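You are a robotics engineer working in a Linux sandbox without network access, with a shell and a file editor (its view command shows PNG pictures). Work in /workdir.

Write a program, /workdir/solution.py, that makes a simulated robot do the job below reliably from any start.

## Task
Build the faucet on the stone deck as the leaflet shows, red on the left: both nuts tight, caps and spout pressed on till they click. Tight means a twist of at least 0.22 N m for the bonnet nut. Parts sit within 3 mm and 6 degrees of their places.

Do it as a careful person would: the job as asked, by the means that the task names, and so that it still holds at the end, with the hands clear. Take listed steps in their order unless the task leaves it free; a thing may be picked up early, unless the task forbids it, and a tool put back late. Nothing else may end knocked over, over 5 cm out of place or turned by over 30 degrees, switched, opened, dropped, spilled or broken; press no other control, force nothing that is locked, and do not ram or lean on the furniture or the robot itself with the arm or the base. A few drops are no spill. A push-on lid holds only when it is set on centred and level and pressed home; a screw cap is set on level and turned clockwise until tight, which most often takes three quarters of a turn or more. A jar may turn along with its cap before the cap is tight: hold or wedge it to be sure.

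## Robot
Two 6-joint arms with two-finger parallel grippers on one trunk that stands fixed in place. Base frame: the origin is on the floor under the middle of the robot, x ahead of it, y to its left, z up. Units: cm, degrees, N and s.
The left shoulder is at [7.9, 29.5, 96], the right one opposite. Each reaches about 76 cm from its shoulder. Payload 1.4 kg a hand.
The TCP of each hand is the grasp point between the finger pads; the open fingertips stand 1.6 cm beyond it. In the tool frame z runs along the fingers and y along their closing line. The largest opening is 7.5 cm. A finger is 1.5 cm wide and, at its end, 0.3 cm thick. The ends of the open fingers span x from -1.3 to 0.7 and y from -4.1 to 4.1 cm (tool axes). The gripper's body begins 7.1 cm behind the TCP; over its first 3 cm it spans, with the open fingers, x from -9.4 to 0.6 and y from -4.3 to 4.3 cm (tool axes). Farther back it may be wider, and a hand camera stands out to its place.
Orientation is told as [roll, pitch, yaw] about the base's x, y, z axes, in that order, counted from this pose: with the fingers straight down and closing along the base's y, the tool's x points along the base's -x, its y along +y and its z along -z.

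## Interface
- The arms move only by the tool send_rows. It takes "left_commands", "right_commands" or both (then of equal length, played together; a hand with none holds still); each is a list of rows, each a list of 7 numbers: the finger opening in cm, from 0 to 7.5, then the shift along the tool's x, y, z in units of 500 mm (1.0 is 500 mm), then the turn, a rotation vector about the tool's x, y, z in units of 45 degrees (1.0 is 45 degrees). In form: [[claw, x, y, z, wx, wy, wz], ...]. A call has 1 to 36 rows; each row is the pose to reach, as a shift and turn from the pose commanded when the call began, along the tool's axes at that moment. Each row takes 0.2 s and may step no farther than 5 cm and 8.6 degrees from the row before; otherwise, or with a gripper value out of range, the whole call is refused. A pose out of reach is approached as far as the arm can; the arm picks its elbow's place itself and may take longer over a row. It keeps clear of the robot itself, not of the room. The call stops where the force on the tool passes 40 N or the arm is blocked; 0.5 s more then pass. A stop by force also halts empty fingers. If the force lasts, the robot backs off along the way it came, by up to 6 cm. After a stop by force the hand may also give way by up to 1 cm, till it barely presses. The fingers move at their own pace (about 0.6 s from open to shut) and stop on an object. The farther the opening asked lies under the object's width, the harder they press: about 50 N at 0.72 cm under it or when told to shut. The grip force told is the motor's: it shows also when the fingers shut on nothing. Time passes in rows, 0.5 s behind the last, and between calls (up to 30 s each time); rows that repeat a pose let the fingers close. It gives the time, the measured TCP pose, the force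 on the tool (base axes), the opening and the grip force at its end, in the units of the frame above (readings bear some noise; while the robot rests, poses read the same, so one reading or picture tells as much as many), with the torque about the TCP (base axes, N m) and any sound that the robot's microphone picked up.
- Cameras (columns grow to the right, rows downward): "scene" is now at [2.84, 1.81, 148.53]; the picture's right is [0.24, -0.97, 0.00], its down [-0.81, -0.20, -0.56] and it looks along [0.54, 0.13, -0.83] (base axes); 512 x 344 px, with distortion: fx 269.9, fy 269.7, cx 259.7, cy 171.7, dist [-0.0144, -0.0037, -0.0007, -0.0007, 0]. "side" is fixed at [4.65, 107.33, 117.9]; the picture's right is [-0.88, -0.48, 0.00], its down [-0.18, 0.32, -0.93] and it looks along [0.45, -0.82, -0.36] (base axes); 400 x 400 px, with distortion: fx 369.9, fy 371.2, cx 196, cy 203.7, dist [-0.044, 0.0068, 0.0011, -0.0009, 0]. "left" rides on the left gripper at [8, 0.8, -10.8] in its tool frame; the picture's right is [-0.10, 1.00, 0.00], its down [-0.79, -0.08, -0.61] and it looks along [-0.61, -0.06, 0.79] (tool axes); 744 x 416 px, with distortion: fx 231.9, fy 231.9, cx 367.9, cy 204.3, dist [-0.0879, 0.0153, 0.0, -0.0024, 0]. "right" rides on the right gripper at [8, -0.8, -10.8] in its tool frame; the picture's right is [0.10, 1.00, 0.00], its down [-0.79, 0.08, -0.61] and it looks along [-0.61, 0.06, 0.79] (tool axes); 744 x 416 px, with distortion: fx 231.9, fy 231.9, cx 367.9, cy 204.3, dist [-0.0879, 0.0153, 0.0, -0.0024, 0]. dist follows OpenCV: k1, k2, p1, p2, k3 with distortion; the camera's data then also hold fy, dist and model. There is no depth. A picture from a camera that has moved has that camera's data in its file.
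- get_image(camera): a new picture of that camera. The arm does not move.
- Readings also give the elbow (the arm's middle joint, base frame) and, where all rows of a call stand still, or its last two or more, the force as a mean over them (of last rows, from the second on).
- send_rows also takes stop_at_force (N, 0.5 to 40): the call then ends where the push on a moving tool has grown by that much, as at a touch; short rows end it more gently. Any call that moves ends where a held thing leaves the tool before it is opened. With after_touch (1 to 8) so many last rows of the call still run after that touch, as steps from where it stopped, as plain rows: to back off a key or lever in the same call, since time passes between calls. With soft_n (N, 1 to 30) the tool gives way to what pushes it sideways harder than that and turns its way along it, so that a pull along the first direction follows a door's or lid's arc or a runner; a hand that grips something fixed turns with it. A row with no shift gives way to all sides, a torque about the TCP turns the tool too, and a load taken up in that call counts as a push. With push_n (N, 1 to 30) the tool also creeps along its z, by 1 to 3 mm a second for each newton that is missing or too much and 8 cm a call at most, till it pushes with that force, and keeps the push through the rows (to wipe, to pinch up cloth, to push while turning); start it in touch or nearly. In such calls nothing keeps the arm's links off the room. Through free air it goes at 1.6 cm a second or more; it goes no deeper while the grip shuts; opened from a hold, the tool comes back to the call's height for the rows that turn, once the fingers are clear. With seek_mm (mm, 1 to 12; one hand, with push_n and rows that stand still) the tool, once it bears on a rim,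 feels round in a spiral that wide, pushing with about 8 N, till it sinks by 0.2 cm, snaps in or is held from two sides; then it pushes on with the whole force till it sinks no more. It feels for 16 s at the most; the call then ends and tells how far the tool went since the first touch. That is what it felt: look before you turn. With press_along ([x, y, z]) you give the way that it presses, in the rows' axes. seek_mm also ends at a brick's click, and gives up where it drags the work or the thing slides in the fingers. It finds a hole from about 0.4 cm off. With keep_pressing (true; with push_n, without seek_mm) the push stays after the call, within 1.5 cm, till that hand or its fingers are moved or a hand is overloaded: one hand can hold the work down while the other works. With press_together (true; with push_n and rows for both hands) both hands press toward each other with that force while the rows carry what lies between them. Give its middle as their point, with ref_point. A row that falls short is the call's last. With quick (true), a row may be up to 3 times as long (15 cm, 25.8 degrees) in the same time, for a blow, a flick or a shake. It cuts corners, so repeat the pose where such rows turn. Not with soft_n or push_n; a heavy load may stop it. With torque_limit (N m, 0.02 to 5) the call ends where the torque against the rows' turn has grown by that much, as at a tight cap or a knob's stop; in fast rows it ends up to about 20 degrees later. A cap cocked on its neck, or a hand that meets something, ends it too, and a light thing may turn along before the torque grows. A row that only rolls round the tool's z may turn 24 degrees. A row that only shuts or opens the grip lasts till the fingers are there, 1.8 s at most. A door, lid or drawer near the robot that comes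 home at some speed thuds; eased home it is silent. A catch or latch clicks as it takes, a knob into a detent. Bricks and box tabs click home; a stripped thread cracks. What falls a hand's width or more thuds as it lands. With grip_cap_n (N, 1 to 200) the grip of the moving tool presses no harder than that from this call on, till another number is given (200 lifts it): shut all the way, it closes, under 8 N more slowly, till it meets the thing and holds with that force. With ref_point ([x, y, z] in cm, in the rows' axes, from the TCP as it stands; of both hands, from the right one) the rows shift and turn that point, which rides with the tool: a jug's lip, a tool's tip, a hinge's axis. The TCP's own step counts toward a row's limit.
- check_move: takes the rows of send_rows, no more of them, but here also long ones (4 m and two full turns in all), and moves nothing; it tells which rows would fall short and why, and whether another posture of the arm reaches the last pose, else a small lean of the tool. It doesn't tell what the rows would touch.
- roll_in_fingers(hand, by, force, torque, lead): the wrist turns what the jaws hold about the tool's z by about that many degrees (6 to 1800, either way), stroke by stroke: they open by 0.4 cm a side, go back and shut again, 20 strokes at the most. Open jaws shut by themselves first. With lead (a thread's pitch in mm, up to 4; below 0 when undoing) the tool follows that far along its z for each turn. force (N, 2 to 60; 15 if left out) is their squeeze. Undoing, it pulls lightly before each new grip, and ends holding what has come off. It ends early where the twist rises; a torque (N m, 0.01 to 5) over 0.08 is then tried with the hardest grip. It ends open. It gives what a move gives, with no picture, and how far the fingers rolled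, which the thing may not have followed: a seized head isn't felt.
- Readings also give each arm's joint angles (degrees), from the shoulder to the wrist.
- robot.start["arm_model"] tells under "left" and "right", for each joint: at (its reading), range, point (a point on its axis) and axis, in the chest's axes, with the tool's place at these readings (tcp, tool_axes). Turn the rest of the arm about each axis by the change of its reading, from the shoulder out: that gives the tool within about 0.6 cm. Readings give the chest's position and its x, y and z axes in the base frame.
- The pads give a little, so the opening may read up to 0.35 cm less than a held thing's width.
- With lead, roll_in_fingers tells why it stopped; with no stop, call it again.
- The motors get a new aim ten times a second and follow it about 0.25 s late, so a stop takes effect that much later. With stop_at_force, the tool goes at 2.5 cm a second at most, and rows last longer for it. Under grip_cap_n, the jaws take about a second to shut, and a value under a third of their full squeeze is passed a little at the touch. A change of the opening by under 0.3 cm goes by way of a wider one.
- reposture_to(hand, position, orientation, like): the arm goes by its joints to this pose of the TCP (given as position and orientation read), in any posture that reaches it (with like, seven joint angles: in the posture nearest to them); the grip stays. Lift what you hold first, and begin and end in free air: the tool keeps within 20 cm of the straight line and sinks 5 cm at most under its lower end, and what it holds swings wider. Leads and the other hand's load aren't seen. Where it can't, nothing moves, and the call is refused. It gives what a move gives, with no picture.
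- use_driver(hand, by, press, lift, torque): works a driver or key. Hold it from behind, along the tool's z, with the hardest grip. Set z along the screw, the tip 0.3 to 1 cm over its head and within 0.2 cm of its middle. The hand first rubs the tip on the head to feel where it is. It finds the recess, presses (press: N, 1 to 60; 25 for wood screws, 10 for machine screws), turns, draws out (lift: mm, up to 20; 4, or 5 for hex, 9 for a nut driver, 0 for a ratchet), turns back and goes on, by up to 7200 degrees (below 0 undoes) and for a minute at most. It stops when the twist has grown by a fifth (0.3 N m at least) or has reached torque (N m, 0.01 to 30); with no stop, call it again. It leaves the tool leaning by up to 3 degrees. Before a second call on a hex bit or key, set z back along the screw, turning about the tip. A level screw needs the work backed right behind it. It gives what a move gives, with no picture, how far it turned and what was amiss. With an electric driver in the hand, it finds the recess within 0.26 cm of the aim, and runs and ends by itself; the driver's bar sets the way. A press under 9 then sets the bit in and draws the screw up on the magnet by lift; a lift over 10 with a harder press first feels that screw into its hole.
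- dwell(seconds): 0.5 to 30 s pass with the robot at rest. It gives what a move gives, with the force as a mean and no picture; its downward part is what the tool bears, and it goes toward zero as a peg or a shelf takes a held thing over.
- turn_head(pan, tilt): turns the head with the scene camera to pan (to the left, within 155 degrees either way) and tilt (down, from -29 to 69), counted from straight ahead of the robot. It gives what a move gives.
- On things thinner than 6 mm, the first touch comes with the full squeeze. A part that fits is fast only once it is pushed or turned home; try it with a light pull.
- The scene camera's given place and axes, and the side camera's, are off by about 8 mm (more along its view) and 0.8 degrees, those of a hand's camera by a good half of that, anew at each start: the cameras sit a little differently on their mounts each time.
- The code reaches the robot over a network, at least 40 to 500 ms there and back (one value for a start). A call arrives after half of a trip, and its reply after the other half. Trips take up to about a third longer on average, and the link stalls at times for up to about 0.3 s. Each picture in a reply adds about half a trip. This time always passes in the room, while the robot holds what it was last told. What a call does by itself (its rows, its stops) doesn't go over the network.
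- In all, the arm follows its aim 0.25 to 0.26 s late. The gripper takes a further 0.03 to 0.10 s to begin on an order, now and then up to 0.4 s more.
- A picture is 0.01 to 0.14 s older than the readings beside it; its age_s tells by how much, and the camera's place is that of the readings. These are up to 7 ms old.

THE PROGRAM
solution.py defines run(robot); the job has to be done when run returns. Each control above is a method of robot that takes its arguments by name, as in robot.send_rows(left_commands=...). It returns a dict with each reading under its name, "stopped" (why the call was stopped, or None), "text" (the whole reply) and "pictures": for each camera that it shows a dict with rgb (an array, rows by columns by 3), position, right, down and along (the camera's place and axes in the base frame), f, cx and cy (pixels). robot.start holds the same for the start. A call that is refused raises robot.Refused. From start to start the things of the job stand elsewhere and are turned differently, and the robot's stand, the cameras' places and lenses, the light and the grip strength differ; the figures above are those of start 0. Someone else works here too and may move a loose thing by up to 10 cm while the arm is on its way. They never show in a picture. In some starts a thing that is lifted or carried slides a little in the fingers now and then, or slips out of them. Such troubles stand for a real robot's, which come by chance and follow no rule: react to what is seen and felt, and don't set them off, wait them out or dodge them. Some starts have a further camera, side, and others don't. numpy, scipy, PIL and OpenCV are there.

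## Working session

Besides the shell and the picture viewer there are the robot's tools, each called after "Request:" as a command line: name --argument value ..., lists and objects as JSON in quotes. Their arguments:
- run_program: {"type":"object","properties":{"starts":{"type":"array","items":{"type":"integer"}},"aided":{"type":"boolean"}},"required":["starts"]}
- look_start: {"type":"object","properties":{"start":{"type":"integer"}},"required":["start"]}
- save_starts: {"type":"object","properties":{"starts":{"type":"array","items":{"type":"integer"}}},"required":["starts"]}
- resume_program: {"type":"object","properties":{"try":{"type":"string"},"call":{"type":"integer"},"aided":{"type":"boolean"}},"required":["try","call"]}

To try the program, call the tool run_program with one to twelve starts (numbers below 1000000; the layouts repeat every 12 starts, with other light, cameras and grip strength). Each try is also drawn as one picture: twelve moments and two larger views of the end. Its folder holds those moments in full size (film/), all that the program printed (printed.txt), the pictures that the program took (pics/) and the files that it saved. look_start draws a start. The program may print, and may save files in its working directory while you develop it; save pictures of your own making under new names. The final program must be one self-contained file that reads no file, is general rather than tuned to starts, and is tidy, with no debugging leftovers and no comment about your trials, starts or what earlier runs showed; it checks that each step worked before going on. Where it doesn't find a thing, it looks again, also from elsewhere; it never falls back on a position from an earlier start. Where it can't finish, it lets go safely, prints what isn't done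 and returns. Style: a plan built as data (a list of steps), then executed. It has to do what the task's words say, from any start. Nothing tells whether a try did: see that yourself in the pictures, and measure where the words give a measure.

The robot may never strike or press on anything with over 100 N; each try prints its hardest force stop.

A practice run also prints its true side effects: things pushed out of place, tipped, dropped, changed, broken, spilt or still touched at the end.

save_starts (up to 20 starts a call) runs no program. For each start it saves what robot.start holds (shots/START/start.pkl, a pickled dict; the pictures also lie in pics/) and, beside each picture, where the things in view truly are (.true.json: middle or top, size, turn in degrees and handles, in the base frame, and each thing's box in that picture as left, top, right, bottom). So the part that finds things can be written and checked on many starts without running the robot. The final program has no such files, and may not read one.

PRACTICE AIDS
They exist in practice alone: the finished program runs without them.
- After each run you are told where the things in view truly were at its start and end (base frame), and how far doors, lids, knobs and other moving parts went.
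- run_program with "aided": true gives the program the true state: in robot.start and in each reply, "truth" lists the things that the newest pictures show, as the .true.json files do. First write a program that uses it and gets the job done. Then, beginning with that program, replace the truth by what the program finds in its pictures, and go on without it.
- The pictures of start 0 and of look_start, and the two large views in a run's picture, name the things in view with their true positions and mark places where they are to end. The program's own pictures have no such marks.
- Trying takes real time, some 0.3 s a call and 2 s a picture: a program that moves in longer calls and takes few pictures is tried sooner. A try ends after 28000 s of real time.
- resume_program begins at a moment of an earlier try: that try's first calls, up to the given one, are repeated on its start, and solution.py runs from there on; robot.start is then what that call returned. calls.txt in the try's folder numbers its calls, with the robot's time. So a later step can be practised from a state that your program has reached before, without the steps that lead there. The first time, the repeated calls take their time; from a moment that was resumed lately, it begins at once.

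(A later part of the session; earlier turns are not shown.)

```bash
cd /workdir; cat src/40_vision.py src/50_kinematics.py src/60_belief.py
```

```text
# ----------------------------------------------------------------------------------------------
# Vision: shapes are matched to pictures by their edges and their paints.
# ----------------------------------------------------------------------------------------------

def ramp(value, none, full):
    return np.clip((value - none) / (full - none), 0, 1)


WOOD = np.array([228, 188, 137])
# Steel mirrors what is around it, so its entry tells what cannot be steel and counts against a match.
PAINTS = {
    DARK: lambda r, g, b: ramp(np.maximum(np.maximum(r, g), b), 130, 60),
    RED: lambda r, g, b: ramp(r / g, 1.6, 2.3),
    BLUE: lambda r, g, b: ramp(b / np.maximum(r, g), 1.15, 1.5),
    BRASS: lambda r, g, b: ramp(b / g, 0.7, 0.5) * ramp(r / g, 1.9, 1.6),
    WHITE: lambda r, g, b: ramp(np.minimum(b, r), 170, 205),
    SKY: lambda r, g, b: ramp(b / r, 0.85, 1.0),
    STEEL: lambda r, g, b: np.maximum(ramp(np.maximum(r, b), 110, 60), ramp(np.minimum(b / g, np.minimum(g / r, r / b)), 0.65, 0.45)),
}


def sample(image, uv, how=cv2.INTER_LINEAR):
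    return cv2.remap(image, uv.astype(np.float32), None, how, borderMode=cv2.BORDER_REPLICATE)


class View:
    """A picture with its camera."""
    BINS, MARGIN = 8, 72

    def __init__(self, picture):
        u, _, vt = np.linalg.svd(np.array([picture["right"], picture["down"], picture["along"]], float).T)
        self.pose = frame(picture["position"], u @ vt)
        self.focal = np.array([picture["f"], picture.get("fy", picture["f"])], float)
        self.centre = np.array([picture["cx"], picture["cy"]], float)
        self.lens = [float(k) for k in picture.get("dist", np.zeros(5))]
        self.rgb = np.asarray(picture["rgb"], np.uint8)
        self.size = np.array(self.rgb.shape[1::-1])

    def halved(self):
        small = object.__new__(View)
        small.pose, small.lens, small.rgb = self.pose, self.lens, cv2.pyrDown(self.rgb)
        small.focal, small.centre, small.size = self.focal / 2, self.centre / 2, np.array(small.rgb.shape[1::-1])
        return small

    @property
    def eye(self):
        return self.pose[:3, 3]

    def project(self, points):
        local = (points - self.eye) @ self.pose[:3, :3]
        flat = (local[..., 0] + 1j * local[..., 1]) / np.maximum(local[..., 2], 0.35 * norm(local) + 1e-9)
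        k1, k2, p1, p2, k3 = self.lens
        r2, skew = abs(flat) ** 2, complex(p2, p1)
        bent = flat * (1 + r2 * (k1 + r2 * (k2 + r2 * k3)) + skew.conjugate() * flat) + 2 * skew * r2
        return np.asarray(bent)[..., None].view(float) * self.focal + self.centre

    def jacobian(self, points):
        """Pixels per cm of each point's shift: n x 2 x 3."""
        uv = self.project(points[:, None] + 0.01 * np.eye(4, 3))
        return (uv[:, :3] - uv[:, 3:]).transpose(0, 2, 1) * 100

    def shows(self, points, margin=3):
        uv = self.project(points)
        return ((uv > margin) & (uv < self.size - 1 - margin)).all(-1)

    def exposed(self):
        """The picture with its brightness and colour cast evened out by the wood of the bench."""
        pixels = self.rgb[::3, ::3].reshape(-1, 3).astype(float)
        r, g, b = pixels.T
        bright = max(np.percentile(r, 90), 100)
        wood = (r > 0.7 * bright) & (abs(b - 0.55 * r) < 0.25 * r) & (abs(g - 0.79 * r) < 0.19 * r)
        return self.rgb * np.float32(WOOD / np.median(pixels[wood], axis=0) if wood.mean() > 0.05 else 235 / bright)

    @cached_property
    def signal(self):
        """Brightness and two colour differences, scaled so that edges of each count alike."""
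        return cv2.transform(np.sqrt(self.exposed() + 20), 22 * np.array([[0.33, 0.34, 0.33], [1, -1, 0], [0.45, 0.45, -0.9]]))

    @cached_property
    def maps(self):
        """How well each pixel shows an edge across each direction, then each paint: 0 to 255."""
        smooth = cv2.GaussianBlur(self.signal, (0, 0), 0.6)
        gx, gy = (cv2.Sobel(smooth, cv2.CV_32F, *order, scale=0.125) for order in ((1, 0), (0, 1)))
        xx, xy, yy = (cv2.transform(a * b, np.ones((1, 3))) for a, b in ((gx, gx), (gx, gy), (gy, gy)))
        strength, even, odd = np.sqrt(xx + yy), xx - yy, 2 * xy
        scale = 1 / ((cv2.magnitude(even, odd) * strength + 1e-3) * (strength + 2.5 + 0.6 * cv2.blur(strength, (9, 9))))
        maps = [np.maximum(even * math.cos(phi) + odd * math.sin(phi), 0) ** 2 * scale
                for phi in np.arange(self.BINS) * 2 * math.pi / self.BINS]
        colours = cv2.split(cv2.GaussianBlur(self.exposed(), (0, 0), 0.6) + np.float32(8))
        maps += [paint(*colours) for paint in PAINTS.values()]
        return np.array([np.pad(cv2.convertScaleAbs(image, alpha=255), self.MARGIN) for image in maps])


class Sketch:
    """What a view would show of a shape: edge points and painted points, less those hidden."""

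    def __init__(self, view, shape, others=Shape(), gap_px=3.0):
        points, directions = shape.edges(view.eye, gap_px / view.focal[0])
        patches, paints = shape.patches(view.eye)
        spots, count = np.vstack([points, patches]), len(points)
        own = ~shape.hides(spots, view.eye)
        shown = own & view.shows(spots)
        shown[shown] = ~others.hides(spots[shown], view.eye)
        self.share = shown[:count].sum() / max(own[:count].sum(), 1)
        self.points, self.directions = points[shown[:count]], directions[shown[:count]]
        painted = {paint: patches[shown[count:] & (paints == paint)] for paint in set(paints)}
        self.painted = {paint: spots for paint, spots in painted.items() if len(spots) >= 3}

    def trace(self, view, move):
        """The edge points after the move: in space, in the picture, and their normals there."""
        points, ahead = apply(move, [self.points, self.points + 0.02 * self.directions])
        uv, onward = view.project(np.array([points, ahead]))
        return points, uv, unit(onward - uv)[:, ::-1] * (1, -1)

    def scores(self, view, move, reach):
        """How well the sketch matches when it is moved and then slid by up to reach pixels."""
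        _, uv, normals = self.trace(view, move)
        groups = [(np.round(np.arctan2(normals[:, 1], normals[:, 0]) / np.pi * view.BINS) % view.BINS, uv, 1.0)]
        for paint, points in self.painted.items():
            weight = -0.5 if paint == STEEL else 0.35 / len(self.painted.keys() - {STEEL})
            groups.append((view.BINS + paint, view.project(apply(move, points)), weight))
            if paint not in (DARK, STEEL):
                hull = cv2.convexHull(uv.astype(np.float32))[:, 0]
                groups.append((view.BINS + paint, hull + 2.5 * unit(hull - hull.mean(0)), -weight))
        layers = np.concatenate([np.zeros(len(spots)) + layer for layer, spots, _ in groups]).astype(int)
        weights = np.concatenate([np.full(len(spots), weight / len(spots) / 255, np.float32) for _, spots, weight in groups])
        u, v = (np.vstack([spots for _, spots, _ in groups]).round().clip(0, view.size - 1) + view.MARGIN - reach).astype(int).T
        side = 2 * reach[1] + 1, 2 * reach[0] + 1
        windows = np.lib.stride_tricks.sliding_window_view(view.maps, side, axis=(1, 2))
        return (weights @ windows[layers, v, u].reshape(len(u), -1).astype(np.float32)).reshape(side)


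@dataclass
class Match:
    pose: np.ndarray
    score: float = 0.0
    spread: np.ndarray = None
    share: float = 0.0


def edge_offsets(view, uv, normals, reach):
    """For each point: how far along its normal the nearest clear edge lies, and how clear it is."""
    steps = np.arange(-reach - 1, reach + 1.01, 0.5)
    line = uv[:, None] + steps[:, None] * normals[:, None]
    along = normals[:, None, ::-1] * (1, -1)
    lines = np.vstack([line - along, line, line + along])
    colours = sample(view.signal, lines, cv2.INTER_CUBIC).reshape(3, *line.shape[:2], 3).sum(0) / 3
    slope, steps = norm(colours[:, 2:] - colours[:, :-2]), steps[1:-1]
    left, here, right = slope[:, :-2], slope[:, 1:-1], slope[:, 2:]
    merit = (here >= left) * (here > right) * np.sqrt(here) * np.exp(-(steps[1:-1] / reach) ** 2)
    at = np.arange(len(uv)), merit.argmax(1)
    fine = 0.25 * (left[at] - right[at]) / np.minimum(left[at] - 2 * here[at] + right[at], -1e-6)
    return steps[1:-1][at[1]] + fine.clip(-0.3, 0.3), (merit[at] > 0) * ramp(here[at], 2.0, 14.0)


def refine(view, sketch, start, guess, doubt, pivot, reaches):
    """Pull the sketch (drawn at the pose start) onto the picture's edges, held back by the guess."""
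    pose, sure = start, np.linalg.inv(doubt)
    for reach in reaches:
        points, uv, normals = sketch.trace(view, pose @ inverse(start))
        offsets, clear = edge_offsets(view, uv, normals, reach)
        J = (normals[:, None] @ view.jacobian(points) @ step_jacobian(points - pivot))[:, 0]
        strayed, step = step_between(guess, pose, pivot), np.zeros(6)
        for _ in range(3):
            weight = clear / (1 + ((offsets - J @ step) / (0.3 * reach)) ** 2) * min(1.0, 60 / len(uv)) / 0.5 ** 2
            H = J.T @ (J * weight[:, None]) + sure
            step = np.linalg.solve(H, J.T @ (weight * offsets) - sure @ strayed)
        pose = nudged(pose, step, pivot)
    return pose, np.linalg.inv(H)


def locate(view, shape, guess, doubt, pivot, others=Shape()):
    """Find a shape near its guessed pose. doubt is the covariance of the guess about the pivot."""
    sketch = Sketch(view, shape.moved(guess), others, 4.0)
    if len(sketch.points) < 10:
        return Match(guess, 0.0, doubt)
    each = view.jacobian(sketch.points) @ step_jacobian(sketch.points - pivot)
    J = each.mean(0)
    seen = J @ doubt @ J.T + np.eye(2)
    gain, sure = doubt @ J.T @ np.linalg.inv(seen), np.linalg.inv(doubt)
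    reach = np.clip(3 * np.sqrt(np.diag(seen)), 3, 70).astype(int)
    slides = np.stack(np.meshgrid(*(np.arange(-r, r + 1) for r in reach)), axis=-1)
    cost = 0.008 * dot(slides @ np.linalg.inv(seen), slides)
    draws = np.random.default_rng(0).standard_normal((48, 6)) @ np.linalg.cholesky(doubt).T
    draws[0] = 0
    draws -= draws @ (gain @ J).T
    normals = sketch.trace(view, np.eye(4))[2]
    warp = np.std((normals[:, None] @ each)[:, 0] @ draws.T)
    found = []
    for step in draws[:math.ceil(8 * warp ** 2)]:
        scores = cv2.GaussianBlur(sketch.scores(view, nudged(np.eye(4), step, pivot), reach), (0, 0), 0.8) - cost
        found.append((scores.max(), step + gain @ slides.reshape(-1, 2)[scores.argmax()]))
    matches = []
    for _, step in sorted(found, key=lambda item: -item[0])[:3]:
        start = nudged(guess, step, pivot)
        for reaches, gap in (((5, 3.5, 2.5), 4.0), ((2, 1.5, 1.5), 2.5)):
            sketch = Sketch(view, shape.moved(start), others, gap)
            if len(sketch.points) < 10:
                break
            drawn, (start, cov) = start, refine(view, sketch, start, guess, doubt, pivot, reaches)
        else:
            strayed = step_between(guess, start, pivot)
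            score = sketch.scores(view, start @ inverse(drawn), np.zeros(2, int)).item()
            matches.append(Match(start, score - 0.002 * strayed @ sure @ strayed, cov, sketch.share))
    return max(matches, key=lambda match: match.score, default=Match(guess, 0.0, doubt))


# ----------------------------------------------------------------------------------------------
# The arms' build: six joints from the shoulder to the wrist.
# ----------------------------------------------------------------------------------------------

SIDES = ("left", "right")
MIRROR = {"left": -1.0, "right": 1.0}
SHOULDER = {"left": np.array([6.0, 30.0, 96.0]), "right": np.array([6.0, -30.0, 96.0])}
SHOULDER_ARM, UPPER_ARM, FOREARM, WRIST, ELBOW_KINK = 2.0, 26.4, 25.225, 7.4, 13.755
WRIST_IN_TOOL = np.array([-4.4, 0.0, -16.63])
JOINT_RANGE = np.array([[-148, 173], [-88, 118], [ELBOW_KINK, 175], [-88, 88], [2, 178], [-118, 118]])
FINGERS_DOWN = np.diag([-1.0, 1.0, -1.0])
FINGERTIP, PAD = np.array([0.7, 0.0, 1.6]), np.array([0.0, 0.0, 0.7])
CAMERA_MOUNT = {side: upright((0, 0, 0), -5.6 * MIRROR[side]) @ frame((8.06, 0, -10.78), turn(Y * -37.73) @ turn(Z * 90))
                for side in SIDES}


def leaning(yaw, lean):
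    """The tool's axes with the fingers closing level and leaning from straight down toward yaw."""
    return turn(Z * yaw) @ turn(Y * -lean) @ FINGERS_DOWN


def forward(side, q):
    """The tool's pose, and a point and the axis of each joint."""
    mirror = MIRROR[side]
    swing, lift, elbow, pitch, splay, roll = np.radians(q)
    out = np.array([math.cos(mirror * swing), math.sin(mirror * swing), 0.0])
    across = np.array([-out[1], out[0], 0.0])
    slopes = lift + np.array([0, elbow - math.radians(ELBOW_KINK), elbow + pitch, elbow + pitch + math.pi / 2])
    upper, fore, wrist, under = np.outer(np.sin(slopes), out) + np.outer(np.cos(slopes), Z)
    points = np.cumsum([SHOULDER[side], SHOULDER_ARM * out, UPPER_ARM * upper, FOREARM * fore, WRIST * wrist, 0 * Z], axis=0)
    z = wrist * math.sin(splay) + across * mirror * math.cos(splay)
    x = under * math.cos(roll) + cross(z, under) * mirror * math.sin(roll)
    R = np.c_[x, cross(z, x), z]
    return frame(points[-1] - R @ WRIST_IN_TOOL, R), points, np.array([mirror * Z, across, across, across, mirror * under, mirror * z])


def solve(side, poses):
    """The joint angles for a pose, or for each of many, and the reach that is left over there."""
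    mirror, x, z = MIRROR[side], poses[..., :3, 0], poses[..., :3, 2]
    centre = poses[..., :3, :3] @ WRIST_IN_TOOL + poses[..., :3, 3] - SHOULDER[side]
    out = unit(centre * (1, 1, 0))
    slope = np.arctan2(dot(z, out), z[..., 2]) % (2 * np.pi)
    ahead, up = dot(centre, out) - SHOULDER_ARM - WRIST * np.sin(slope), centre[..., 2] - WRIST * np.cos(slope)
    span = np.hypot(ahead, up)
    bend = np.arccos(np.clip((span ** 2 - UPPER_ARM ** 2 - FOREARM ** 2) / (2 * UPPER_ARM * FOREARM), -1, 1))
    lift = np.arctan2(ahead, up) - np.arctan2(FOREARM * np.sin(bend), UPPER_ARM + FOREARM * np.cos(bend))
    elbow = bend + math.radians(ELBOW_KINK)
    under = out * np.cos(slope)[..., None] - Z * np.sin(slope)[..., None]
    q = (mirror * np.arctan2(out[..., 1], out[..., 0]), lift, elbow, slope - lift - elbow,
         np.arccos(np.clip(mirror * cross(out, z)[..., 2], -1, 1)), mirror * np.arctan2(dot(cross(under, x), z), dot(under, x)))
    return np.degrees(np.stack(q, axis=-1)), UPPER_ARM + FOREARM - span


def strain(side, poses):
    """How ill a pose suits the arm: endless if it is beyond its reach or its joints' ranges."""
    q, spare = solve(side, poses)
    fits = (spare > 0.8) & ((q > JOINT_RANGE[:, 0] + 7) & (q < JOINT_RANGE[:, 1] - 7)).all(-1) & (abs(q[..., 4] - 90) < 65)
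    return np.where(fits, 6 / np.maximum(spare, 0.1) + ((q[..., 4] - 90) / 50) ** 2 + (q[..., 5] / 100) ** 2, np.inf)


def outward(side, point):
    return unit((point - SHOULDER[side]) * (1, 1, 0))


def within_reach(side, pose, spare=2.0):
    """The pose, drawn in toward the shoulder as far as it must be."""
    while solve(side, pose)[1] < spare and norm((pose[:3, 3] - SHOULDER[side])[:2]) > 15:
        pose = shifted(pose, -0.3 * outward(side, pose[:3, 3]))
    return pose


def polar(side, bearing, radius, height, lean):
    return frame(SHOULDER[side] * (1, 1, 0) + turn(Z * bearing) @ (radius, 0, height), leaning(bearing, lean))


def hand_yaw(pose):
    return heading(cross(pose[:3, 1], Z))


def gravity_load(points, axes):
    """Roughly the torque of the arm's own weight on each joint, as a share of the most it bears."""
    masses = np.array([(points[1] + points[2]) / 2, (points[2] + points[3]) / 2, points[3], points[4]])
    weights = np.array([1.0, 1.0, 0.5, 1.0]) * (np.arange(6)[:, None] <= np.array([1, 2, 3, 5]))
    torques = np.einsum("jm,jmi,ji->j", weights, cross(masses - points[:, None], -Z), axes)
    return torques / np.array([1, 120, 60, 10, 10, 10])


# A finger's sections in the tool frame: z, its back in x, its inner and outer face in y.
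FINGER_SECTIONS = [(1.35, -0.48, 0.0, 0.24), (0.05, -1.62, 0.0, 0.47), (-1.05, -2.34, 0.0, 0.66),
                   (-4.65, -5.95, 0.31, 2.14), (-7.1, -8.8, 0.31, 2.6)]
PALM = box((-9.4, -4.3, -10.1), (0.6, 4.3, -7.1))


@lru_cache(64)
def fingers(gap):
    corners = np.array([[(0.66, outer, z), (back, inner, z), (0.66, inner, z), (back, (inner + outer) / 2, z)]
                        for z, back, inner, outer in FINGER_SECTIONS]).reshape(-1, 3)
    end = np.r_[corners[:12], [(x, y, 1.6) for x in (-0.2, 0.35) for y in (0, 0.2)]]
    parts = (end, [(0, 2), (0, 4), (1, 5), (4, 8), (5, 9)]), (corners[8:16], [(0, 4), (1, 5)]), (corners[12:], [])
    return joined([block((points + (0, gap / 2, 0)) * (1, side, 1), lines) for side in (1, -1) for points, lines in parts])


def chain(a, b):
    """Balls (x, y, z, radius) from a to b, close enough to stand for a rod."""
    a, b = np.array(a, float), np.array(b, float)
    return np.linspace(a, b, math.ceil(norm(b[:3] - a[:3]) / max(0.45, (a[3] + b[3]) / 2)) + 1)


@lru_cache(64)
def hand_balls(side, *gaps):
    """Balls that fill the hand, its camera and the wrist, with the fingers at each of these openings."""
    rods = []
    for z, back, inner, outer in FINGER_SECTIONS:
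        r = (outer - inner) / 2
        rods.append([(0.66 - r, inner + r, z, r), (back / 2, inner + 0.8 * r, z, 0.8 * r), (back + r / 2, inner + r / 2, z, r / 2)])
    finger = np.vstack([chain(*ends) for near, far in zip(rods, rods[1:]) for ends in zip(near, far)]
                       + [chain((-0.15, 0.1, 1.5, 0.1), (0.3, 0.1, 1.5, 0.1))])
    balls = [(finger + (0, gap / 2, 0, 0)) * (1, sign, 1, 1) for gap in gaps for sign in (1, -1)]
    balls += [chain((x, -2.8, -8.6, 1.9), (x, 2.8, -8.6, 1.9)) for x in np.linspace(-7.9, -0.9, 4)]
    cube = apply(CAMERA_MOUNT[side], list(itertools.product((-1.0, 0, 1.0), (-1.0, 1.0), (-2.3, -0.3))))
    return np.vstack(balls + [np.c_[cube, np.full(len(cube), 0.45)], chain((0, 0, -11.6, 1.0), (8.8, 0, -11.6, 1.0)),
                              chain((-4.4, 0, -11, 3.5), (-4.4, 0, -29, 4.0))])


# ----------------------------------------------------------------------------------------------
# Belief: one Kalman filter over the arms' errors, the cameras' mounts and the poses of things.
# ----------------------------------------------------------------------------------------------

def carry(T):
    """Turns a step about the origin of the frame T into one about the origin that T is given from."""
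    R = T[:3, :3]
    return np.block([[R, np.radians(cross(T[:3, 3], R.T).T)], [np.zeros((3, 3)), R]])


@dataclass
class Estimate:
    """A pose, and its step about the origin for an error in each unknown."""
    pose: np.ndarray
    sway: np.ndarray

    def __matmul__(self, other):
        if isinstance(other, Estimate):
            return Estimate(self.pose @ other.pose, self.sway + carry(self.pose) @ other.sway)
        return Estimate(self.pose @ other, self.sway)

    def inverse(self):
        back = inverse(self.pose)
        return Estimate(back, -carry(back) @ self.sway)

    def about(self, pivot):
        return carry(frame(-pivot)) @ self.sway


class Belief:
    """Each name stands for six unknowns: a pose, or one number for each joint."""

    def __init__(self, names):
        self.slots = {name: slice(6 * i, 6 * i + 6) for i, name in enumerate(names)}
        self.mean, self.cov = np.zeros(6 * len(names)), np.zeros((6 * len(names),) * 2)
        self.poses = {}

    def pick(self, name):
        return np.eye(len(self.mean))[self.slots[name]]

    def fixed(self, pose):
        return Estimate(pose, np.zeros((6, len(self.mean))))

    def frame(self, name):
        return Estimate(self.poses[name], carry(frame(self.poses[name][:3, 3])) @ self.pick(name))

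    def doubt(self, estimate, pivot):
        return estimate.about(pivot) @ self.cov @ estimate.about(pivot).T

    def blur(self, name, noise):
        self.cov[self.slots[name], self.slots[name]] += noise

    def fade(self, name, keep, sigma):
        """Forget part of what is known of these unknowns."""
        slot = self.slots[name]
        self.mean[slot] *= keep
        self.cov[slot] *= keep
        self.cov[:, slot] *= keep
        self.blur(name, np.diag((1 - keep ** 2) * sigma ** 2 * np.ones(6)))

    def assign(self, name, estimate, noise):
        change = np.eye(len(self.mean))
        change[self.slots[name]] = estimate.about(estimate.pose[:3, 3])
        self.poses[name], self.cov = estimate.pose, change @ self.cov @ change.T
        self.blur(name, noise)

    def learn(self, H, before, step, after):
        """A measurement moved H by step, and narrowed its covariance from before to after."""
        gain = self.cov @ H.T @ np.linalg.inv(before)
        self.cov = self.cov - gain @ (before - after) @ gain.T
        self.cov = (self.cov + self.cov.T) / 2
        change = gain @ step
        self.mean += change
        for name, pose in self.poses.items():
            self.poses[name] = nudged(pose, change[self.slots[name]], pose[:3, 3])
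```

```bash
cd /workdir; cat src/70_arm.py src/80_scene.py
```

```text
# ----------------------------------------------------------------------------------------------
# An arm. Poses handed to it are true poses: it takes out what is known of its own errors.
# ----------------------------------------------------------------------------------------------

SLACK = 0.1  # what a move adds to a joint's error
FULLY_OPEN = 7.5


class Arm:
    UNKNOWNS = ("offset", "flex", "slack", "mount")

    def __init__(self, robot, belief, side):
        self.robot, self.belief, self.side = robot, belief, side
        self.q = np.zeros(6)
        self.take(robot.start)
        self.aim, self.aim_lost, self.claw = self.read, False, min(self.gap, FULLY_OPEN)
        belief.fade((side, "offset"), 0.0, 1.3)
        belief.fade((side, "flex"), 0.0, 0.8)
        belief.assign((side, "mount"), belief.fixed(CAMERA_MOUNT[side]), spread(0.42, 0.33))

    def take(self, reply):
        side = self.side
        axes = Rotation.from_euler("xyz", reply[side + "_orientation"], degrees=True).as_matrix() @ FINGERS_DOWN
        self.moved_to(frame(reply[side + "_position"], axes))
        self.gap = reply[side + "_finger_gap"]
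        self.force, self.torque = np.array(reply[side + "_ft_force"]), np.array(reply[side + "_ft_torque"])

    def moved_to(self, read):
        before, self.read, self.q = self.q, read, solve(self.side, read)[0]
        self.belief.fade((self.side, "slack"), math.exp(-norm(self.q - before) / 15), SLACK)

    def errors(self, q):
        """How the joints' errors at this posture follow from the unknowns."""
        offset, flex, slack = (self.belief.pick((self.side, name)) for name in self.UNKNOWNS[:3])
        return offset + gravity_load(*forward(self.side, q)[1:])[:, None] * flex + slack

    def hand(self, q=None):
        q = self.q if q is None else q
        errors = self.errors(q)
        pose, points, axes = forward(self.side, q + errors @ self.belief.mean)
        return Estimate(pose, np.c_[np.radians(cross(points, axes)), axes].T @ errors)

    def joints_for(self, pose):
        q = solve(self.side, pose)[0]
        return q - self.errors(q) @ self.belief.mean

    def play(self, aims, **options):
        """Send poses, as the motors count them, as rows."""
        for first in range(0, len(aims), 36):
            batch = aims[first:first + 36]
            steps = [inverse(self.aim) @ aim for aim in batch]
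            rows = [[float(v) for v in (self.claw, *step[:3, 3] / 50, *turn_of(step[:3, :3]) / 45)] for step in steps]
            reply = self.robot.send_rows(**{self.side + "_commands": rows}, **options)
            self.take(reply)
            cut_short = "now the measured one" in reply["text"]
            self.aim = self.read if cut_short or self.aim_lost and "push_n" not in options and self.moves(rows) else batch[-1]
            if cut_short:
                self.aim_lost = False
                break
            if "push_n" in options:
                self.aim, self.aim_lost = shifted(batch[-1], self.read[:3, 3] - batch[-1][:3, 3]), True
            elif self.moves(rows):
                self.aim_lost = False
        return reply

    @staticmethod
    def moves(rows):
        return norm(np.array(rows[-1][1:4])) * 50 > 1.5

    def follow(self, postures, pace=4.5, **options):
        """Pass through joint postures, easing off and in, at up to pace cm a row."""
        aims = [self.aim] + [forward(self.side, q)[0] for q in postures]
        steps = np.array([step_between(a, b, a[:3, 3]) for a, b in zip(aims, aims[1:])])
        marks = np.r_[0, np.cumsum(np.maximum(norm(steps[:, :3]) / pace, norm(steps[:, 3:]) / 8) + 1e-6)]
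        count = math.ceil(marks[-1] + min(marks[-1], 2))
        speeds = np.minimum(np.minimum(np.arange(count), np.arange(count)[::-1]) / 3 + 1 / 3, 1)
        rows = []
        for mark in np.cumsum(speeds) / speeds.sum() * marks[-1]:
            i = min(np.searchsorted(marks, mark), len(steps)) - 1
            rows.append(nudged(aims[i], steps[i] * (mark - marks[i]) / (marks[i + 1] - marks[i]), aims[i][:3, 3]))
        return self.play(rows, **options)

    def glide(self, goal, pace=2.5, **options):
        """Move in a straight line."""
        start = self.hand().pose
        step = step_between(start, goal, start[:3, 3])
        count = math.ceil(max(norm(step[:3]) / 3, norm(step[3:]) / 8) + 1e-6)
        line = [nudged(start, step * k / count, start[:3, 3]) for k in range(1, count + 1)]
        return self.follow([self.joints_for(pose) for pose in line], pace, **options)

    def nudge(self, shift, spin=(0, 0, 0), pivot=None, rows=1, rest=0, **options):
        """Move on from the present aim, so that the joints' trailing is kept as it is."""
        hand = self.hand().pose
        moved = [nudged(hand, np.r_[shift, spin] * min(k / rows, 1), hand[:3, 3] if pivot is None else pivot)
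                 for k in range(1, rows + rest + 1)]
        q_aim = solve(self.side, self.aim)[0] - self.joints_for(hand)
        return self.play([forward(self.side, q_aim + self.joints_for(pose))[0] for pose in moved], **options)

    def grip(self, claw, rows=1, **options):
        self.claw = claw
        return self.play([self.aim] * rows, **options)

    def press(self, force, rows, **options):
        down = [float(v) for v in -self.hand().pose[2, :3]]
        return self.play([self.aim] * rows, push_n=force, press_along=down, **options)

    def look(self):
        """A picture from the hand. Its camera's place is the newest reading of the hand's."""
        view = View(self.robot.get_image(camera=self.side)["pictures"][self.side])
        self.moved_to(view.pose @ inverse(CAMERA_MOUNT[self.side]))
        return view


# ----------------------------------------------------------------------------------------------
# The scene: where the things are, and how pictures tell it.
# ----------------------------------------------------------------------------------------------

@dataclass(eq=False)
class Thing:
    """Its pose in the belief is given from its holder: an arm, the deck, or (None) the floor."""
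    kind: Kind
    holder: object = None
    on_stand: bool = True
    fitted: bool = False

    @property
    def shape(self):
        return self.kind.shape + self.kind.stand if self.on_stand else self.kind.shape


@dataclass(eq=False)
class Shot:
    """A view with the arm that took it (None for the head), as that arm then stood."""
    view: View
    arm: Arm = None
    q: np.ndarray = None
    gap: float = 0.0


def grid(lo, hi, gap):
    """Points all over a rectangle of the bench."""
    return np.stack(np.meshgrid(*(np.arange(a, b, gap) for a, b in zip(lo, hi)), [BENCH_Z]), axis=-1)[:, :, 0]


WORK_AREA = (20, -60), (86, 84)


class Scene:
    def __init__(self):
        self.deck, self.trays, self.rings = Thing(DECK), [Thing(TRAY), Thing(TRAY)], [Thing(RING), Thing(RING)]
        self.parts = [Thing(kind) for kind in PARTS]
        self.things = [self.deck, *self.trays, *self.rings, *self.parts]
        self.belief = Belief([(side, name) for side in SIDES for name in Arm.UNKNOWNS] + ["head", *self.things])
        self.empty_stands = Shape()

    def known(self, things=None):
        return [thing for thing in (self.things if things is None else things) if thing in self.belief.poses]

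    def base(self, holder):
        if holder is None:
            return self.belief.fixed(np.eye(4))
        return holder.hand() if isinstance(holder, Arm) else self.estimate(holder)

    def estimate(self, thing):
        return self.base(thing.holder) @ self.belief.frame(thing)

    def pose(self, thing):
        pose = self.belief.poses[thing]
        return pose if thing.holder is None else self.base(thing.holder).pose @ pose

    def foot(self, thing):
        return self.pose(thing)[:3, 3]

    def hand_over(self, thing, holder, noise):
        """From now on the thing moves with this holder."""
        self.belief.assign(thing, self.base(holder).inverse() @ self.estimate(thing), noise)
        thing.holder = holder

    def floor(self, points, inset=0.0):
        """The height of the bench or tray under each point."""
        heights = np.full(np.shape(points)[:-1], BENCH_Z)
        for tray in self.known(self.trays):
            within = (abs(apply(inverse(self.pose(tray)), points)[..., :2]) < TRAY_HALF - inset).all(-1)
            heights = np.where(within, BENCH_Z + TRAY_FLOOR, heights)
        return heights

    def solids(self, without=(), keep=lambda thing, foot: True):
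        poses = {thing: self.pose(thing) for thing in self.known() if thing not in without}
        return joined([self.empty_stands] + [thing.shape.moved(pose) for thing, pose in poses.items() if keep(thing, pose[:3, 3])])

    def camera(self, shot):
        """The shot's camera as now believed. The view is put there."""
        mount = self.belief.frame((shot.arm.side, "mount") if shot.arm else "head")
        camera = shot.arm.hand(shot.q) @ mount if shot.arm else mount
        shot.view.pose = camera.pose
        return camera

    def blind(self, shot):
        return (fingers(shot.gap) + PALM).moved(shot.arm.hand(shot.q).pose) if shot.arm else Shape()

    def screens(self, shot, point, without):
        """What may hide a thing at this point from the shot."""
        ray = point - shot.view.eye

        def in_the_way(thing, foot):
            along = np.clip((foot - shot.view.eye) @ ray / (ray @ ray), 0, 1)
            return thing is self.deck or thing.kind is not TRAY and (
                without is self.deck or norm(foot - shot.view.eye - along * ray) < 6 + thing.kind.height)

        return self.blind(shot) + self.solids([without], in_the_way)

    def calibrate(self, shot):
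        """The fingers' outline tells how the camera sits on the hand."""
        mount, view = self.belief.frame((shot.arm.side, "mount")), shot.view
        view.pose = mount.pose
        H = -mount.about(view.eye)
        before = H @ self.belief.cov @ H.T + spread(0.02, 0.05)
        match = locate(view, fingers(shot.gap), np.eye(4), before, view.eye)
        if match.score > 0.5:
            self.belief.learn(H, before, step_between(np.eye(4), match.pose, view.eye), match.spread)

    def match(self, shot, thing, estimate, extra=0.0):
        """Look for the thing near this estimate. Gives the match and what it would teach the belief."""
        camera, kind = self.camera(shot), thing.kind
        pivot = apply(estimate.pose, Z * kind.height / 2)
        H = estimate.about(pivot) - camera.about(pivot)
        ray = pivot - shot.view.eye
        shift, tilt = ((0.001, 0.001, 0.002), 0.1) if kind is DECK else ((0.002, 0.002, 0.012), 1.0)
        before = H @ self.belief.cov @ H.T + spread(np.array(shift) * norm(ray), tilt, turn_onto(Z, ray)) + extra
        match = locate(shot.view, thing.shape, estimate.pose, before, pivot, self.screens(shot, pivot, thing))
        return match, (H, before, step_between(estimate.pose, match.pose, pivot), match.spread)

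    def observe(self, shot, thing, least=0.6):
        """Mend the belief from a shot. Tells whether the thing was there, or None if it is out of sight."""
        match, lesson = self.match(shot, thing, self.estimate(thing))
        if match.share < 0.25:
            return None
        seen = match.score > least * thing.kind.plain
        if seen:
            self.belief.learn(*lesson)
        return seen

    def likeness(self, shot, thing, spots):
        """How much the shot looks like the thing standing at each spot, and at what yaw."""
        self.camera(shot)
        kind, view = thing.kind, shot.view.halved() if thing.kind.large else shot.view
        middle = Z * kind.height / 2
        near = np.flatnonzero(view.shows(spots + middle) & (norm(spots - view.eye) < (62 if shot.arm else 150)))
        uv = view.project(spots[near] + middle)
        _, tiles = np.unique(uv // (20 if kind.large else 40) @ (1, 1000), return_inverse=True)
        yaws = np.arange(0, kind.period or 1, 5 if kind.large else 18 if kind.period == 90 else 30)
        scores = np.zeros((len(spots), len(yaws)), np.float32)
        for inside in (tiles == tile for tile in range(tiles.max(initial=-1) + 1)):
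            anchor = spots[near[inside]].mean(0)
            slides = uv[inside] - view.project(anchor + middle)
            reach = np.ceil(abs(slides).max(0)).astype(int) + 1
            for i, yaw in enumerate(yaws):
                sketch = Sketch(view, thing.shape.moved(upright(anchor, yaw)))
                if len(sketch.points) < 8 or sketch.share < 0.5:
                    break
                table = cv2.GaussianBlur(sketch.scores(view, np.eye(4), reach), (0, 0), 0.6)
                scores[near[inside], i] = sample(table, (slides + reach)[None])[0]
                if scores[near[inside]].max() < 0.08:
                    break
        return scores.max(1), yaws[scores.argmax(1)]

    def suggestions(self, shots, thing, area, count):
        """The poses on the bench where the shots agree best that the thing stands."""
        kind = thing.kind
        spots = grid(*area, 0.7 if kind.large else 0.3)
        size, spots = spots.shape[:2], spots.reshape(-1, 3)
        spots[:, 2] = self.rest_height(thing, spots)
        scores, yaws = map(np.array, zip(*(self.likeness(shot, thing, spots) for shot in shots)))
        nearby = np.array([cv2.dilate(score.reshape(size), np.ones((5, 5))).ravel() for score in scores])
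        agreed, poses = nearby.max(0) * 0.3 + np.sort(nearby, axis=0)[-2:].mean(0) * 0.7, []
        while len(poses) < count and agreed.max() > 0.15:
            gaps = norm(spots - spots[agreed.argmax()])
            agreed[gaps < kind.radius + 1] = 0
            shot, i = np.unravel_index((scores * (gaps < 1.5)).argmax(), scores.shape)
            if self.is_free(thing, spots[i]):
                poses += [upright(spots[i], yaws[shot, i] + flip) for flip in (0, 180)[:1 + (kind is DECK)]]
        return poses

    def rest_height(self, thing, points):
        return BENCH_Z if thing.kind.large else self.floor(points) + thing.kind.raised * thing.on_stand

    def is_free(self, thing, foot):
        """Whether nothing else is known to stand there."""
        if thing.kind is TRAY:
            return all(norm(self.foot(tray) - foot) > 20 for tray in self.known(self.trays))
        others = self.solids(keep=lambda other, _: other.kind is not TRAY and other.holder is None)
        return others.distance(foot + np.outer([0.3, 2.0, 5.0], Z)).min() > 0.6 * thing.kind.radius

    def resting(self, thing, shift):
        """How unsure the pose of a thing is that was found on the bench."""
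        if thing.kind.large:
            return spread((shift, shift, 0.05), (0.15, 0.15, 5))
        return spread((shift, shift, 0.12), (4, 4, 8) if thing.kind is HANDLE else (1, 1, 12))

    def weigh(self, thing, pose, shots):
        """How well the nearest shots bear out that the thing stands about there, and where just."""
        middle = apply(pose, Z * thing.kind.height / 2)
        ranges = {shot: norm(self.camera(shot).pose[:3, 3] - middle) for shot in shots}
        doubt, merits, weights = self.resting(thing, 0.8), [], []
        for shot in sorted(shots, key=ranges.get):
            if shot.view.shows(middle, 10) and len(merits) < 3:
                match, _ = self.match(shot, thing, self.belief.fixed(pose), doubt)
                if match.share > 0.4:
                    merits.append(match.score / thing.kind.plain)
                    weights.append(match.share ** 2 / ranges[shot] ** 3)
                    if merits[-1] > 0.5:
                        pose, doubt = match.pose, match.spread + self.resting(thing, 0.2) * 0.3
        return np.average(merits, weights=weights) if merits else 0.0, pose

    def find(self, things, shots, area=WORK_AREA):
        """Look for things whose places are unknown. Tells whether all were found."""
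        missing = {kind: [thing for thing in things if thing.kind is kind and thing not in self.belief.poses]
                   for kind in (thing.kind for thing in things)}
        offers = [(*self.weigh(alike[0], pose, shots), alike) for kind, alike in missing.items() if alike
                  for pose in self.suggestions(shots[:1] if kind.large else shots, alike[0], area, len(alike) + 2)]
        for merit, pose, alike in sorted(offers, key=lambda offer: -offer[0]):
            if merit > 0.6 and alike and self.is_free(alike[0], pose[:3, 3]):
                self.settle(alike.pop(0), pose, shots)
        return not any(missing.values())

    def settle(self, thing, pose, shots):
        foot = pose[:3, 3] * (1, 1, 0)
        height = self.rest_height(thing, foot)
        thing.holder = None
        self.belief.assign(thing, self.belief.fixed(upright(foot + Z * height, heading(pose[:3, 0]))),
                           self.resting(thing, 2.0 if thing is self.deck else 0.6))
        for shot in shots:
            self.observe(shot, thing, 0.7)
```

```bash
cd /workdir; cat src/85_planning.py dev/p1.py
```

```text
# ----------------------------------------------------------------------------------------------
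# Planning: which arm takes a part in which way, and how the hand gets there.
# ----------------------------------------------------------------------------------------------

LEANS = (12, 22, 30, 36, 41, 45, 49, 52, 56, 60, 65, 71, 78)
SPIN_STEP = 7.5
SPINS = np.arange(0, 360, SPIN_STEP)
SPUN = np.array([upright(0, spin) for spin in SPINS])


@dataclass(frozen=True)
class Grip:
    """The fingers close level on a part of this width, leaning from its axis, their tips that high over its foot."""
    lean: float
    tip: float
    width: float

    @property
    def opening(self):
        return min(self.width + 1.8, FULLY_OPEN)

    @cached_property
    def pose(self):
        R = leaning(0, self.lean)
        return frame(Z * (self.tip + (R @ (PAD - FINGERTIP))[2]) - R @ PAD, R)


@dataclass
class Hold:
    """An arm with its grip, spun about the part's axis. The open hand comes from above, or head on."""
    side: str
    grip: Grip
    spin: float
    head_on: bool = False

    def hand(self, part, back=0.0):
        pose = part @ upright(0, self.spin) @ self.grip.pose
        return shifted(pose, back * self.way(pose))

    def way(self, hand):
        return -hand[:3, 2] if self.head_on else Z


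def clearances(obstacles, poses, balls):
    """For each pose of the hand and each of its balls: the room to the obstacles, and the height over the bench."""
    poses = np.array(poses)
    points = balls[:, :3] @ poses[:, :3, :3].transpose(0, 2, 1) + poses[:, None, :3, 3]
    return obstacles.distance(points) - balls[:, 3], points[..., 2] - balls[:, 3] - BENCH_Z


class Site:
    """A pose of a part, and what it costs to hold it there: by side, grip and spin.
    The costs begin as the arms' strain; the want of room is added for those that are examined."""

    def __init__(self, scene, thing, pose, taking, holds=None):
        self.kind, self.pose, self.taking = thing.kind, pose, taking
        self.grips = [Grip(lean, *hold) for hold in holds or thing.kind.holds for lean in LEANS]
        hands = pose @ SPUN @ np.array([grip.pose for grip in self.grips])[:, None]
        leans = np.array([[0.3 * (grip.lean / 35) ** 2] for grip in self.grips])
        self.costs = np.array([strain(side, hands) + leans for side in SIDES])
        if taking and thing.kind is HANDLE:
            self.costs[..., SPINS % 90 > 0] = np.inf
        self.others = scene.solids([thing], lambda other, foot: other.kind.large or norm(foot - pose[:3, 3]) < 35)
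        self.own = thing.shape.moved(pose) if taking else Shape()
        self.floor = scene.floor(pose[:3, 3]) - BENCH_Z
        self.examined = {}

    def examine(self, index):
        """The hold at this index, with its cost made final."""
        if index not in self.examined:
            side, grip = SIDES[index[0]], self.grips[index[1]]
            holds = [Hold(side, grip, SPINS[index[2]], head_on) for head_on in (False, True)]
            costs = [self.crowding(holds[0], self.others, grip.width, (grip.width + grip.opening) / 2, grip.opening)]
            if self.taking and np.isfinite(costs[0]):
                costs = [costs[0] + self.crowding(holds[0], self.own, grip.opening),
                         costs[0] + self.crowding(holds[1], self.own + self.others, grip.opening) + 0.3]
            self.costs[index] += min(costs)
            self.examined[index] = holds[np.argmin(costs)]
        return self.examined[index]

    def crowding(self, hold, obstacles, *gaps):
        balls = hand_balls(hold.side, *gaps)
        room, height = clearances(obstacles, [hold.hand(self.pose, back) for back in (0, 1, 2.2, 3.6, 5.2, 7)], balls)
        room, tips = room.min(0), balls[:, 2] > -1.5
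        rest = min(room[~tips].min(), height[0, ~tips].min() - self.floor)
        if room[tips].min() < 0.03 or rest < 0.1:
            return np.inf
        return 6 * max(0.8 - room[tips].min(), 0) ** 2 + 2 * max(1.3 - rest, 0) ** 2


def best_carry(source, target, misfit, bound=np.inf):
    """The cheapest holds at the two sites with one arm and grip. misfit is the cost by the change of spin."""
    turned = misfit[(np.arange(len(SPINS)) - np.arange(len(SPINS))[:, None]) % len(SPINS)]

    def totals(where):
        return source.costs[where][..., None] + 1.3 * target.costs[where][..., None, :] + turned

    table = totals(...)
    while table.min() < bound:
        side, grip, i, j = np.unravel_index(table.argmin(), table.shape)
        ends = (source, (side, grip, i)), (target, (side, grip, j))
        fresh = [(site, index) for site, index in ends if index not in site.examined]
        if not fresh:
            return table.min(), *(site.examine(index) for site, index in ends)
        fresh[0][0].examine(fresh[0][1])
        table[side, grip] = totals((side, grip))
    return np.inf, None, None


def misfits(kind):
    """What it costs to set a part on its post turned by each spin. The spout can be swivelled afterwards."""
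    if not kind.period:
        return np.zeros(len(SPINS))
    off = abs(wrap(SPINS, kind.period))
    return np.where(off < 1, 0, 5 + off / 40 if kind is SPOUT else np.inf)


def free_spots(scene, thing):
    """Open places on or between the trays, where a part can be put down: the roomiest first."""
    spots = grid(*WORK_AREA, 2.0).reshape(-1, 3)
    corners = [apply(scene.pose(tray), (*(TRAY_HALF - 3) * signs, 0))[:2]
               for tray in scene.known(scene.trays) for signs in itertools.product((-1, 1), repeat=2)]
    if corners:
        spots = spots[(np.c_[spots[:, :2], np.ones(len(spots))] @ ConvexHull(corners).equations.T).max(1) < 0]
    spots[:, 2] = scene.floor(spots)
    others = scene.solids([thing])
    room = np.min([others.distance(spots + Z * height) for height in (0.3, 2.0, 5.5)], axis=0) - thing.kind.radius
    chosen = []
    while room.max(initial=0) > 1.5:
        chosen.append(spots[room.argmax()])
        room[norm(spots - chosen[-1]) < 7] = 0
    return chosen


@dataclass
class Leg:
    """One carry of a part: to its seat, or else to a spot on the bench."""
    cost: float
    take: Hold
    put: Hold
    spot: np.ndarray = None


def plan_leg(scene, thing, seat):
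    """The next carry on the part's way to its seat. It is put down in between if that makes both carries easier."""
    pose, fits = scene.pose(thing), misfits(thing.kind)
    source, target = Site(scene, thing, pose, True), Site(scene, thing, seat, False)
    best = Leg(*best_carry(source, target, fits))
    for spot in free_spots(scene, thing) if best.cost > 9 and thing.kind.stands else ():
        cost, take, put = best_carry(source, Site(scene, thing, frame(spot), False), np.zeros(len(SPINS)), best.cost - 5)
        if take:
            onward = Site(scene, thing, upright(spot, put.spin - take.spin), True)
            cost += 3 + best_carry(onward, target, fits, best.cost - cost - 3)[0]
            if cost < best.cost:
                best = Leg(cost, take, put, spot)
    return best if best.take else None


def plan_stroke(scene, thing, wanted):
    """A hold on a part that sits on its post, and how much of the wanted turn can be made from it."""
    pose = scene.pose(thing)
    source, swept = Site(scene, thing, pose, True), Site(scene, thing, pose, False)
    steps = round(min(abs(wanted), 120) / SPIN_STEP)
    best = np.inf, None, 0.0
    for index in map(tuple, np.argwhere(source.costs < 8)):
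        costs = []
        for k in range(steps + 1):
            at = *index[:2], (index[2] + k * int(np.sign(wanted))) % len(SPINS)
            site = swept if k else source
            if site.costs[at] < 8:
                site.examine(at)
            if site.costs[at] > 8 + 4 * (k == 0):
                break
            costs.append(site.costs[at])
            cost = max(costs) + 5 * max(steps, 1) / (k + 1e-3 if steps else 1) + 2 * (k < steps)
            if cost < best[0]:
                best = cost, source.examine(index), wanted if k == steps and abs(wanted) <= 120 else math.copysign(k * SPIN_STEP, wanted)
    return best[1:]


def plan_way(obstacles, side, start, goal, balls):
    """Straight stretches from start to goal that keep clear: as few and as low as will do. None if there are none."""
    def room(poses):
        return np.minimum(*clearances(obstacles, poses, balls)).min(1)

    ends, best = room([start, goal]), (-0.8, None)
    for rise in (None, 0, 3, 6, 10, 15, 21):
        stops = [start, goal]
        if rise is not None:
            level = max(start[2, 3], goal[2, 3]) + rise
            stops[1:1] = [within_reach(side, shifted(end, Z * (level - end[2, 3]))) for end in stops if level > end[2, 3] + 0.5]
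        poses = np.array([pose for a, b in zip(stops, stops[1:]) for pose in line(a, b)])
        q, spare = solve(side, poses)
        if spare.min() > 0.3 and ((q > JOINT_RANGE[:, 0] + 2) & (q < JOINT_RANGE[:, 1] - 2)).all():
            wanted = [end - 0.2 + 0.3 * norm((poses[:, :3, 3] - pose[:3, 3])[:, :2]) for end, pose in zip(ends, (start, goal))]
            spare_room = (room(poses) - np.minimum(3.0, np.minimum(*wanted))).min()
            if spare_room > 0:
                return stops[1:]
            best = max(best, (spare_room, stops[1:]), key=lambda option: option[0])
    return best[1]
from e1 import *
SEATS=[(RED_CARTRIDGE,'hot',0),(BLUE_CARTRIDGE,'cold',0),(NUT,'hot',1.4),(NUT,'cold',1.4),(TALL_BASE,'hot',0),(TALL_BASE,'cold',0),(HANDLE,'hot',4.8),(HANDLE,'cold',4.8),(RED_CAP,'hot',7),(BLUE_CAP,'cold',7),(GASKET,'shank',0.8),(LOW_BASE,'shank',0.5),(ROD,'guide',0),(ROD_CAP,'guide',8.4),(SPOUT,'shank',2.6)]
def true_scene(n):
    path=f'/workdir/dev/cache_{n}.pkl'
    if not os.path.exists(path):
        sc,head,shots,arms=setup(n)
        for s in shots: sc.calibrate(s)
        sc.find([sc.deck],[head]+shots); sc.find(sc.trays,[head]+shots); sc.find(sc.rings+[t for t in sc.parts if t.kind in (GASKET,ROD,NUT)],[head]+shots); G=gauge(sc,n)
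        pickle.dump([[G@sc.pose(t) for t in sc.known(ts)] for ts in (sc.trays,sc.rings)],open(path,'wb'))
    sc=Scene(); trays,rings=pickle.load(open(path,'rb')); put=lambda t,T:sc.belief.assign(t,sc.belief.fixed(T),spread(0.1,0.1))
    for t,T in list(zip(sc.trays,trays))+list(zip(sc.rings,rings)): put(t,T)
    for name,T in truth_of(n): put([t for t in sc.things if t.kind.name==name and t not in sc.belief.poses][0],T)
    return sc,put
def desc(h,T):
    H=h.hand(T); q,sp=solve(h.side,H); return f"{h.side[0].upper()}{h.grip.lean}/{sp:.1f}/{wrap(hand_yaw(H)-heading(outward(h.side,T[:3,3]))):.0f}"+('z' if h.head_on else '')
def dry(n,sc=None,put=None):
    if sc is None: sc,put=true_scene(n)
    D=sc.pose(sc.deck); out=[]; t0=time.process_time()
    for kind,post,h in SEATS:
        seat=D@on_post(post,h); other=(D@on_post('cold',0))[:3,3]
        th=min([t for t in sc.parts if t.kind is kind and not t.fitted],key=lambda t:norm(sc.foot(t)-seat[:3,3])-norm(sc.foot(t)-other)); txt=''.join(w[0] for w in kind.name.split())+':'
        for k in range(3):
            leg=plan_leg(sc,th,seat)
            if leg is None: txt+='NONE'; break
            T=seat if leg.spot is None else frame(leg.spot)
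            if leg.cost>9 or leg.spot is not None or k: txt+=f"{desc(leg.take,sc.pose(th))}>{desc(leg.put,T)}({leg.cost:.0f}) "
            if th.on_stand: sc.empty_stands+=kind.stand.moved(sc.pose(th)); th.on_stand=False
            put(th,T@upright(0,leg.put.spin-leg.take.spin))
            if leg.spot is None: break
        if kind is NUT:
            hold,a=plan_stroke(sc,th,-1000); txt+=f"turn {desc(hold,sc.pose(th))} {a:.0f}" if hold else 'NOTURN'
        if kind is SPOUT and leg:
            for k in range(5):
                err=wrap(heading(seat[:3,0])-heading(sc.pose(th)[:3,0]))
                if abs(err)<2: break
                hold,a=plan_stroke(sc,th,err); txt+=f" swivel {desc(hold,sc.pose(th))} {a:.0f}" if hold else 'NOTURN'
                put(th,sc.pose(th)@upright(0,a))
        if th.on_stand: sc.empty_stands+=kind.stand.moved(sc.pose(th)); th.on_stand=False
        put(th,seat); th.fitted=True
        if not txt.endswith(':'): out.append(txt.strip())
    print(n,f'cpu {time.process_time()-t0:.0f} |',' | '.join(out),flush=True)
if __name__=='__main__':
    for n in map(int,sys.argv[1:]): dry(n)
```

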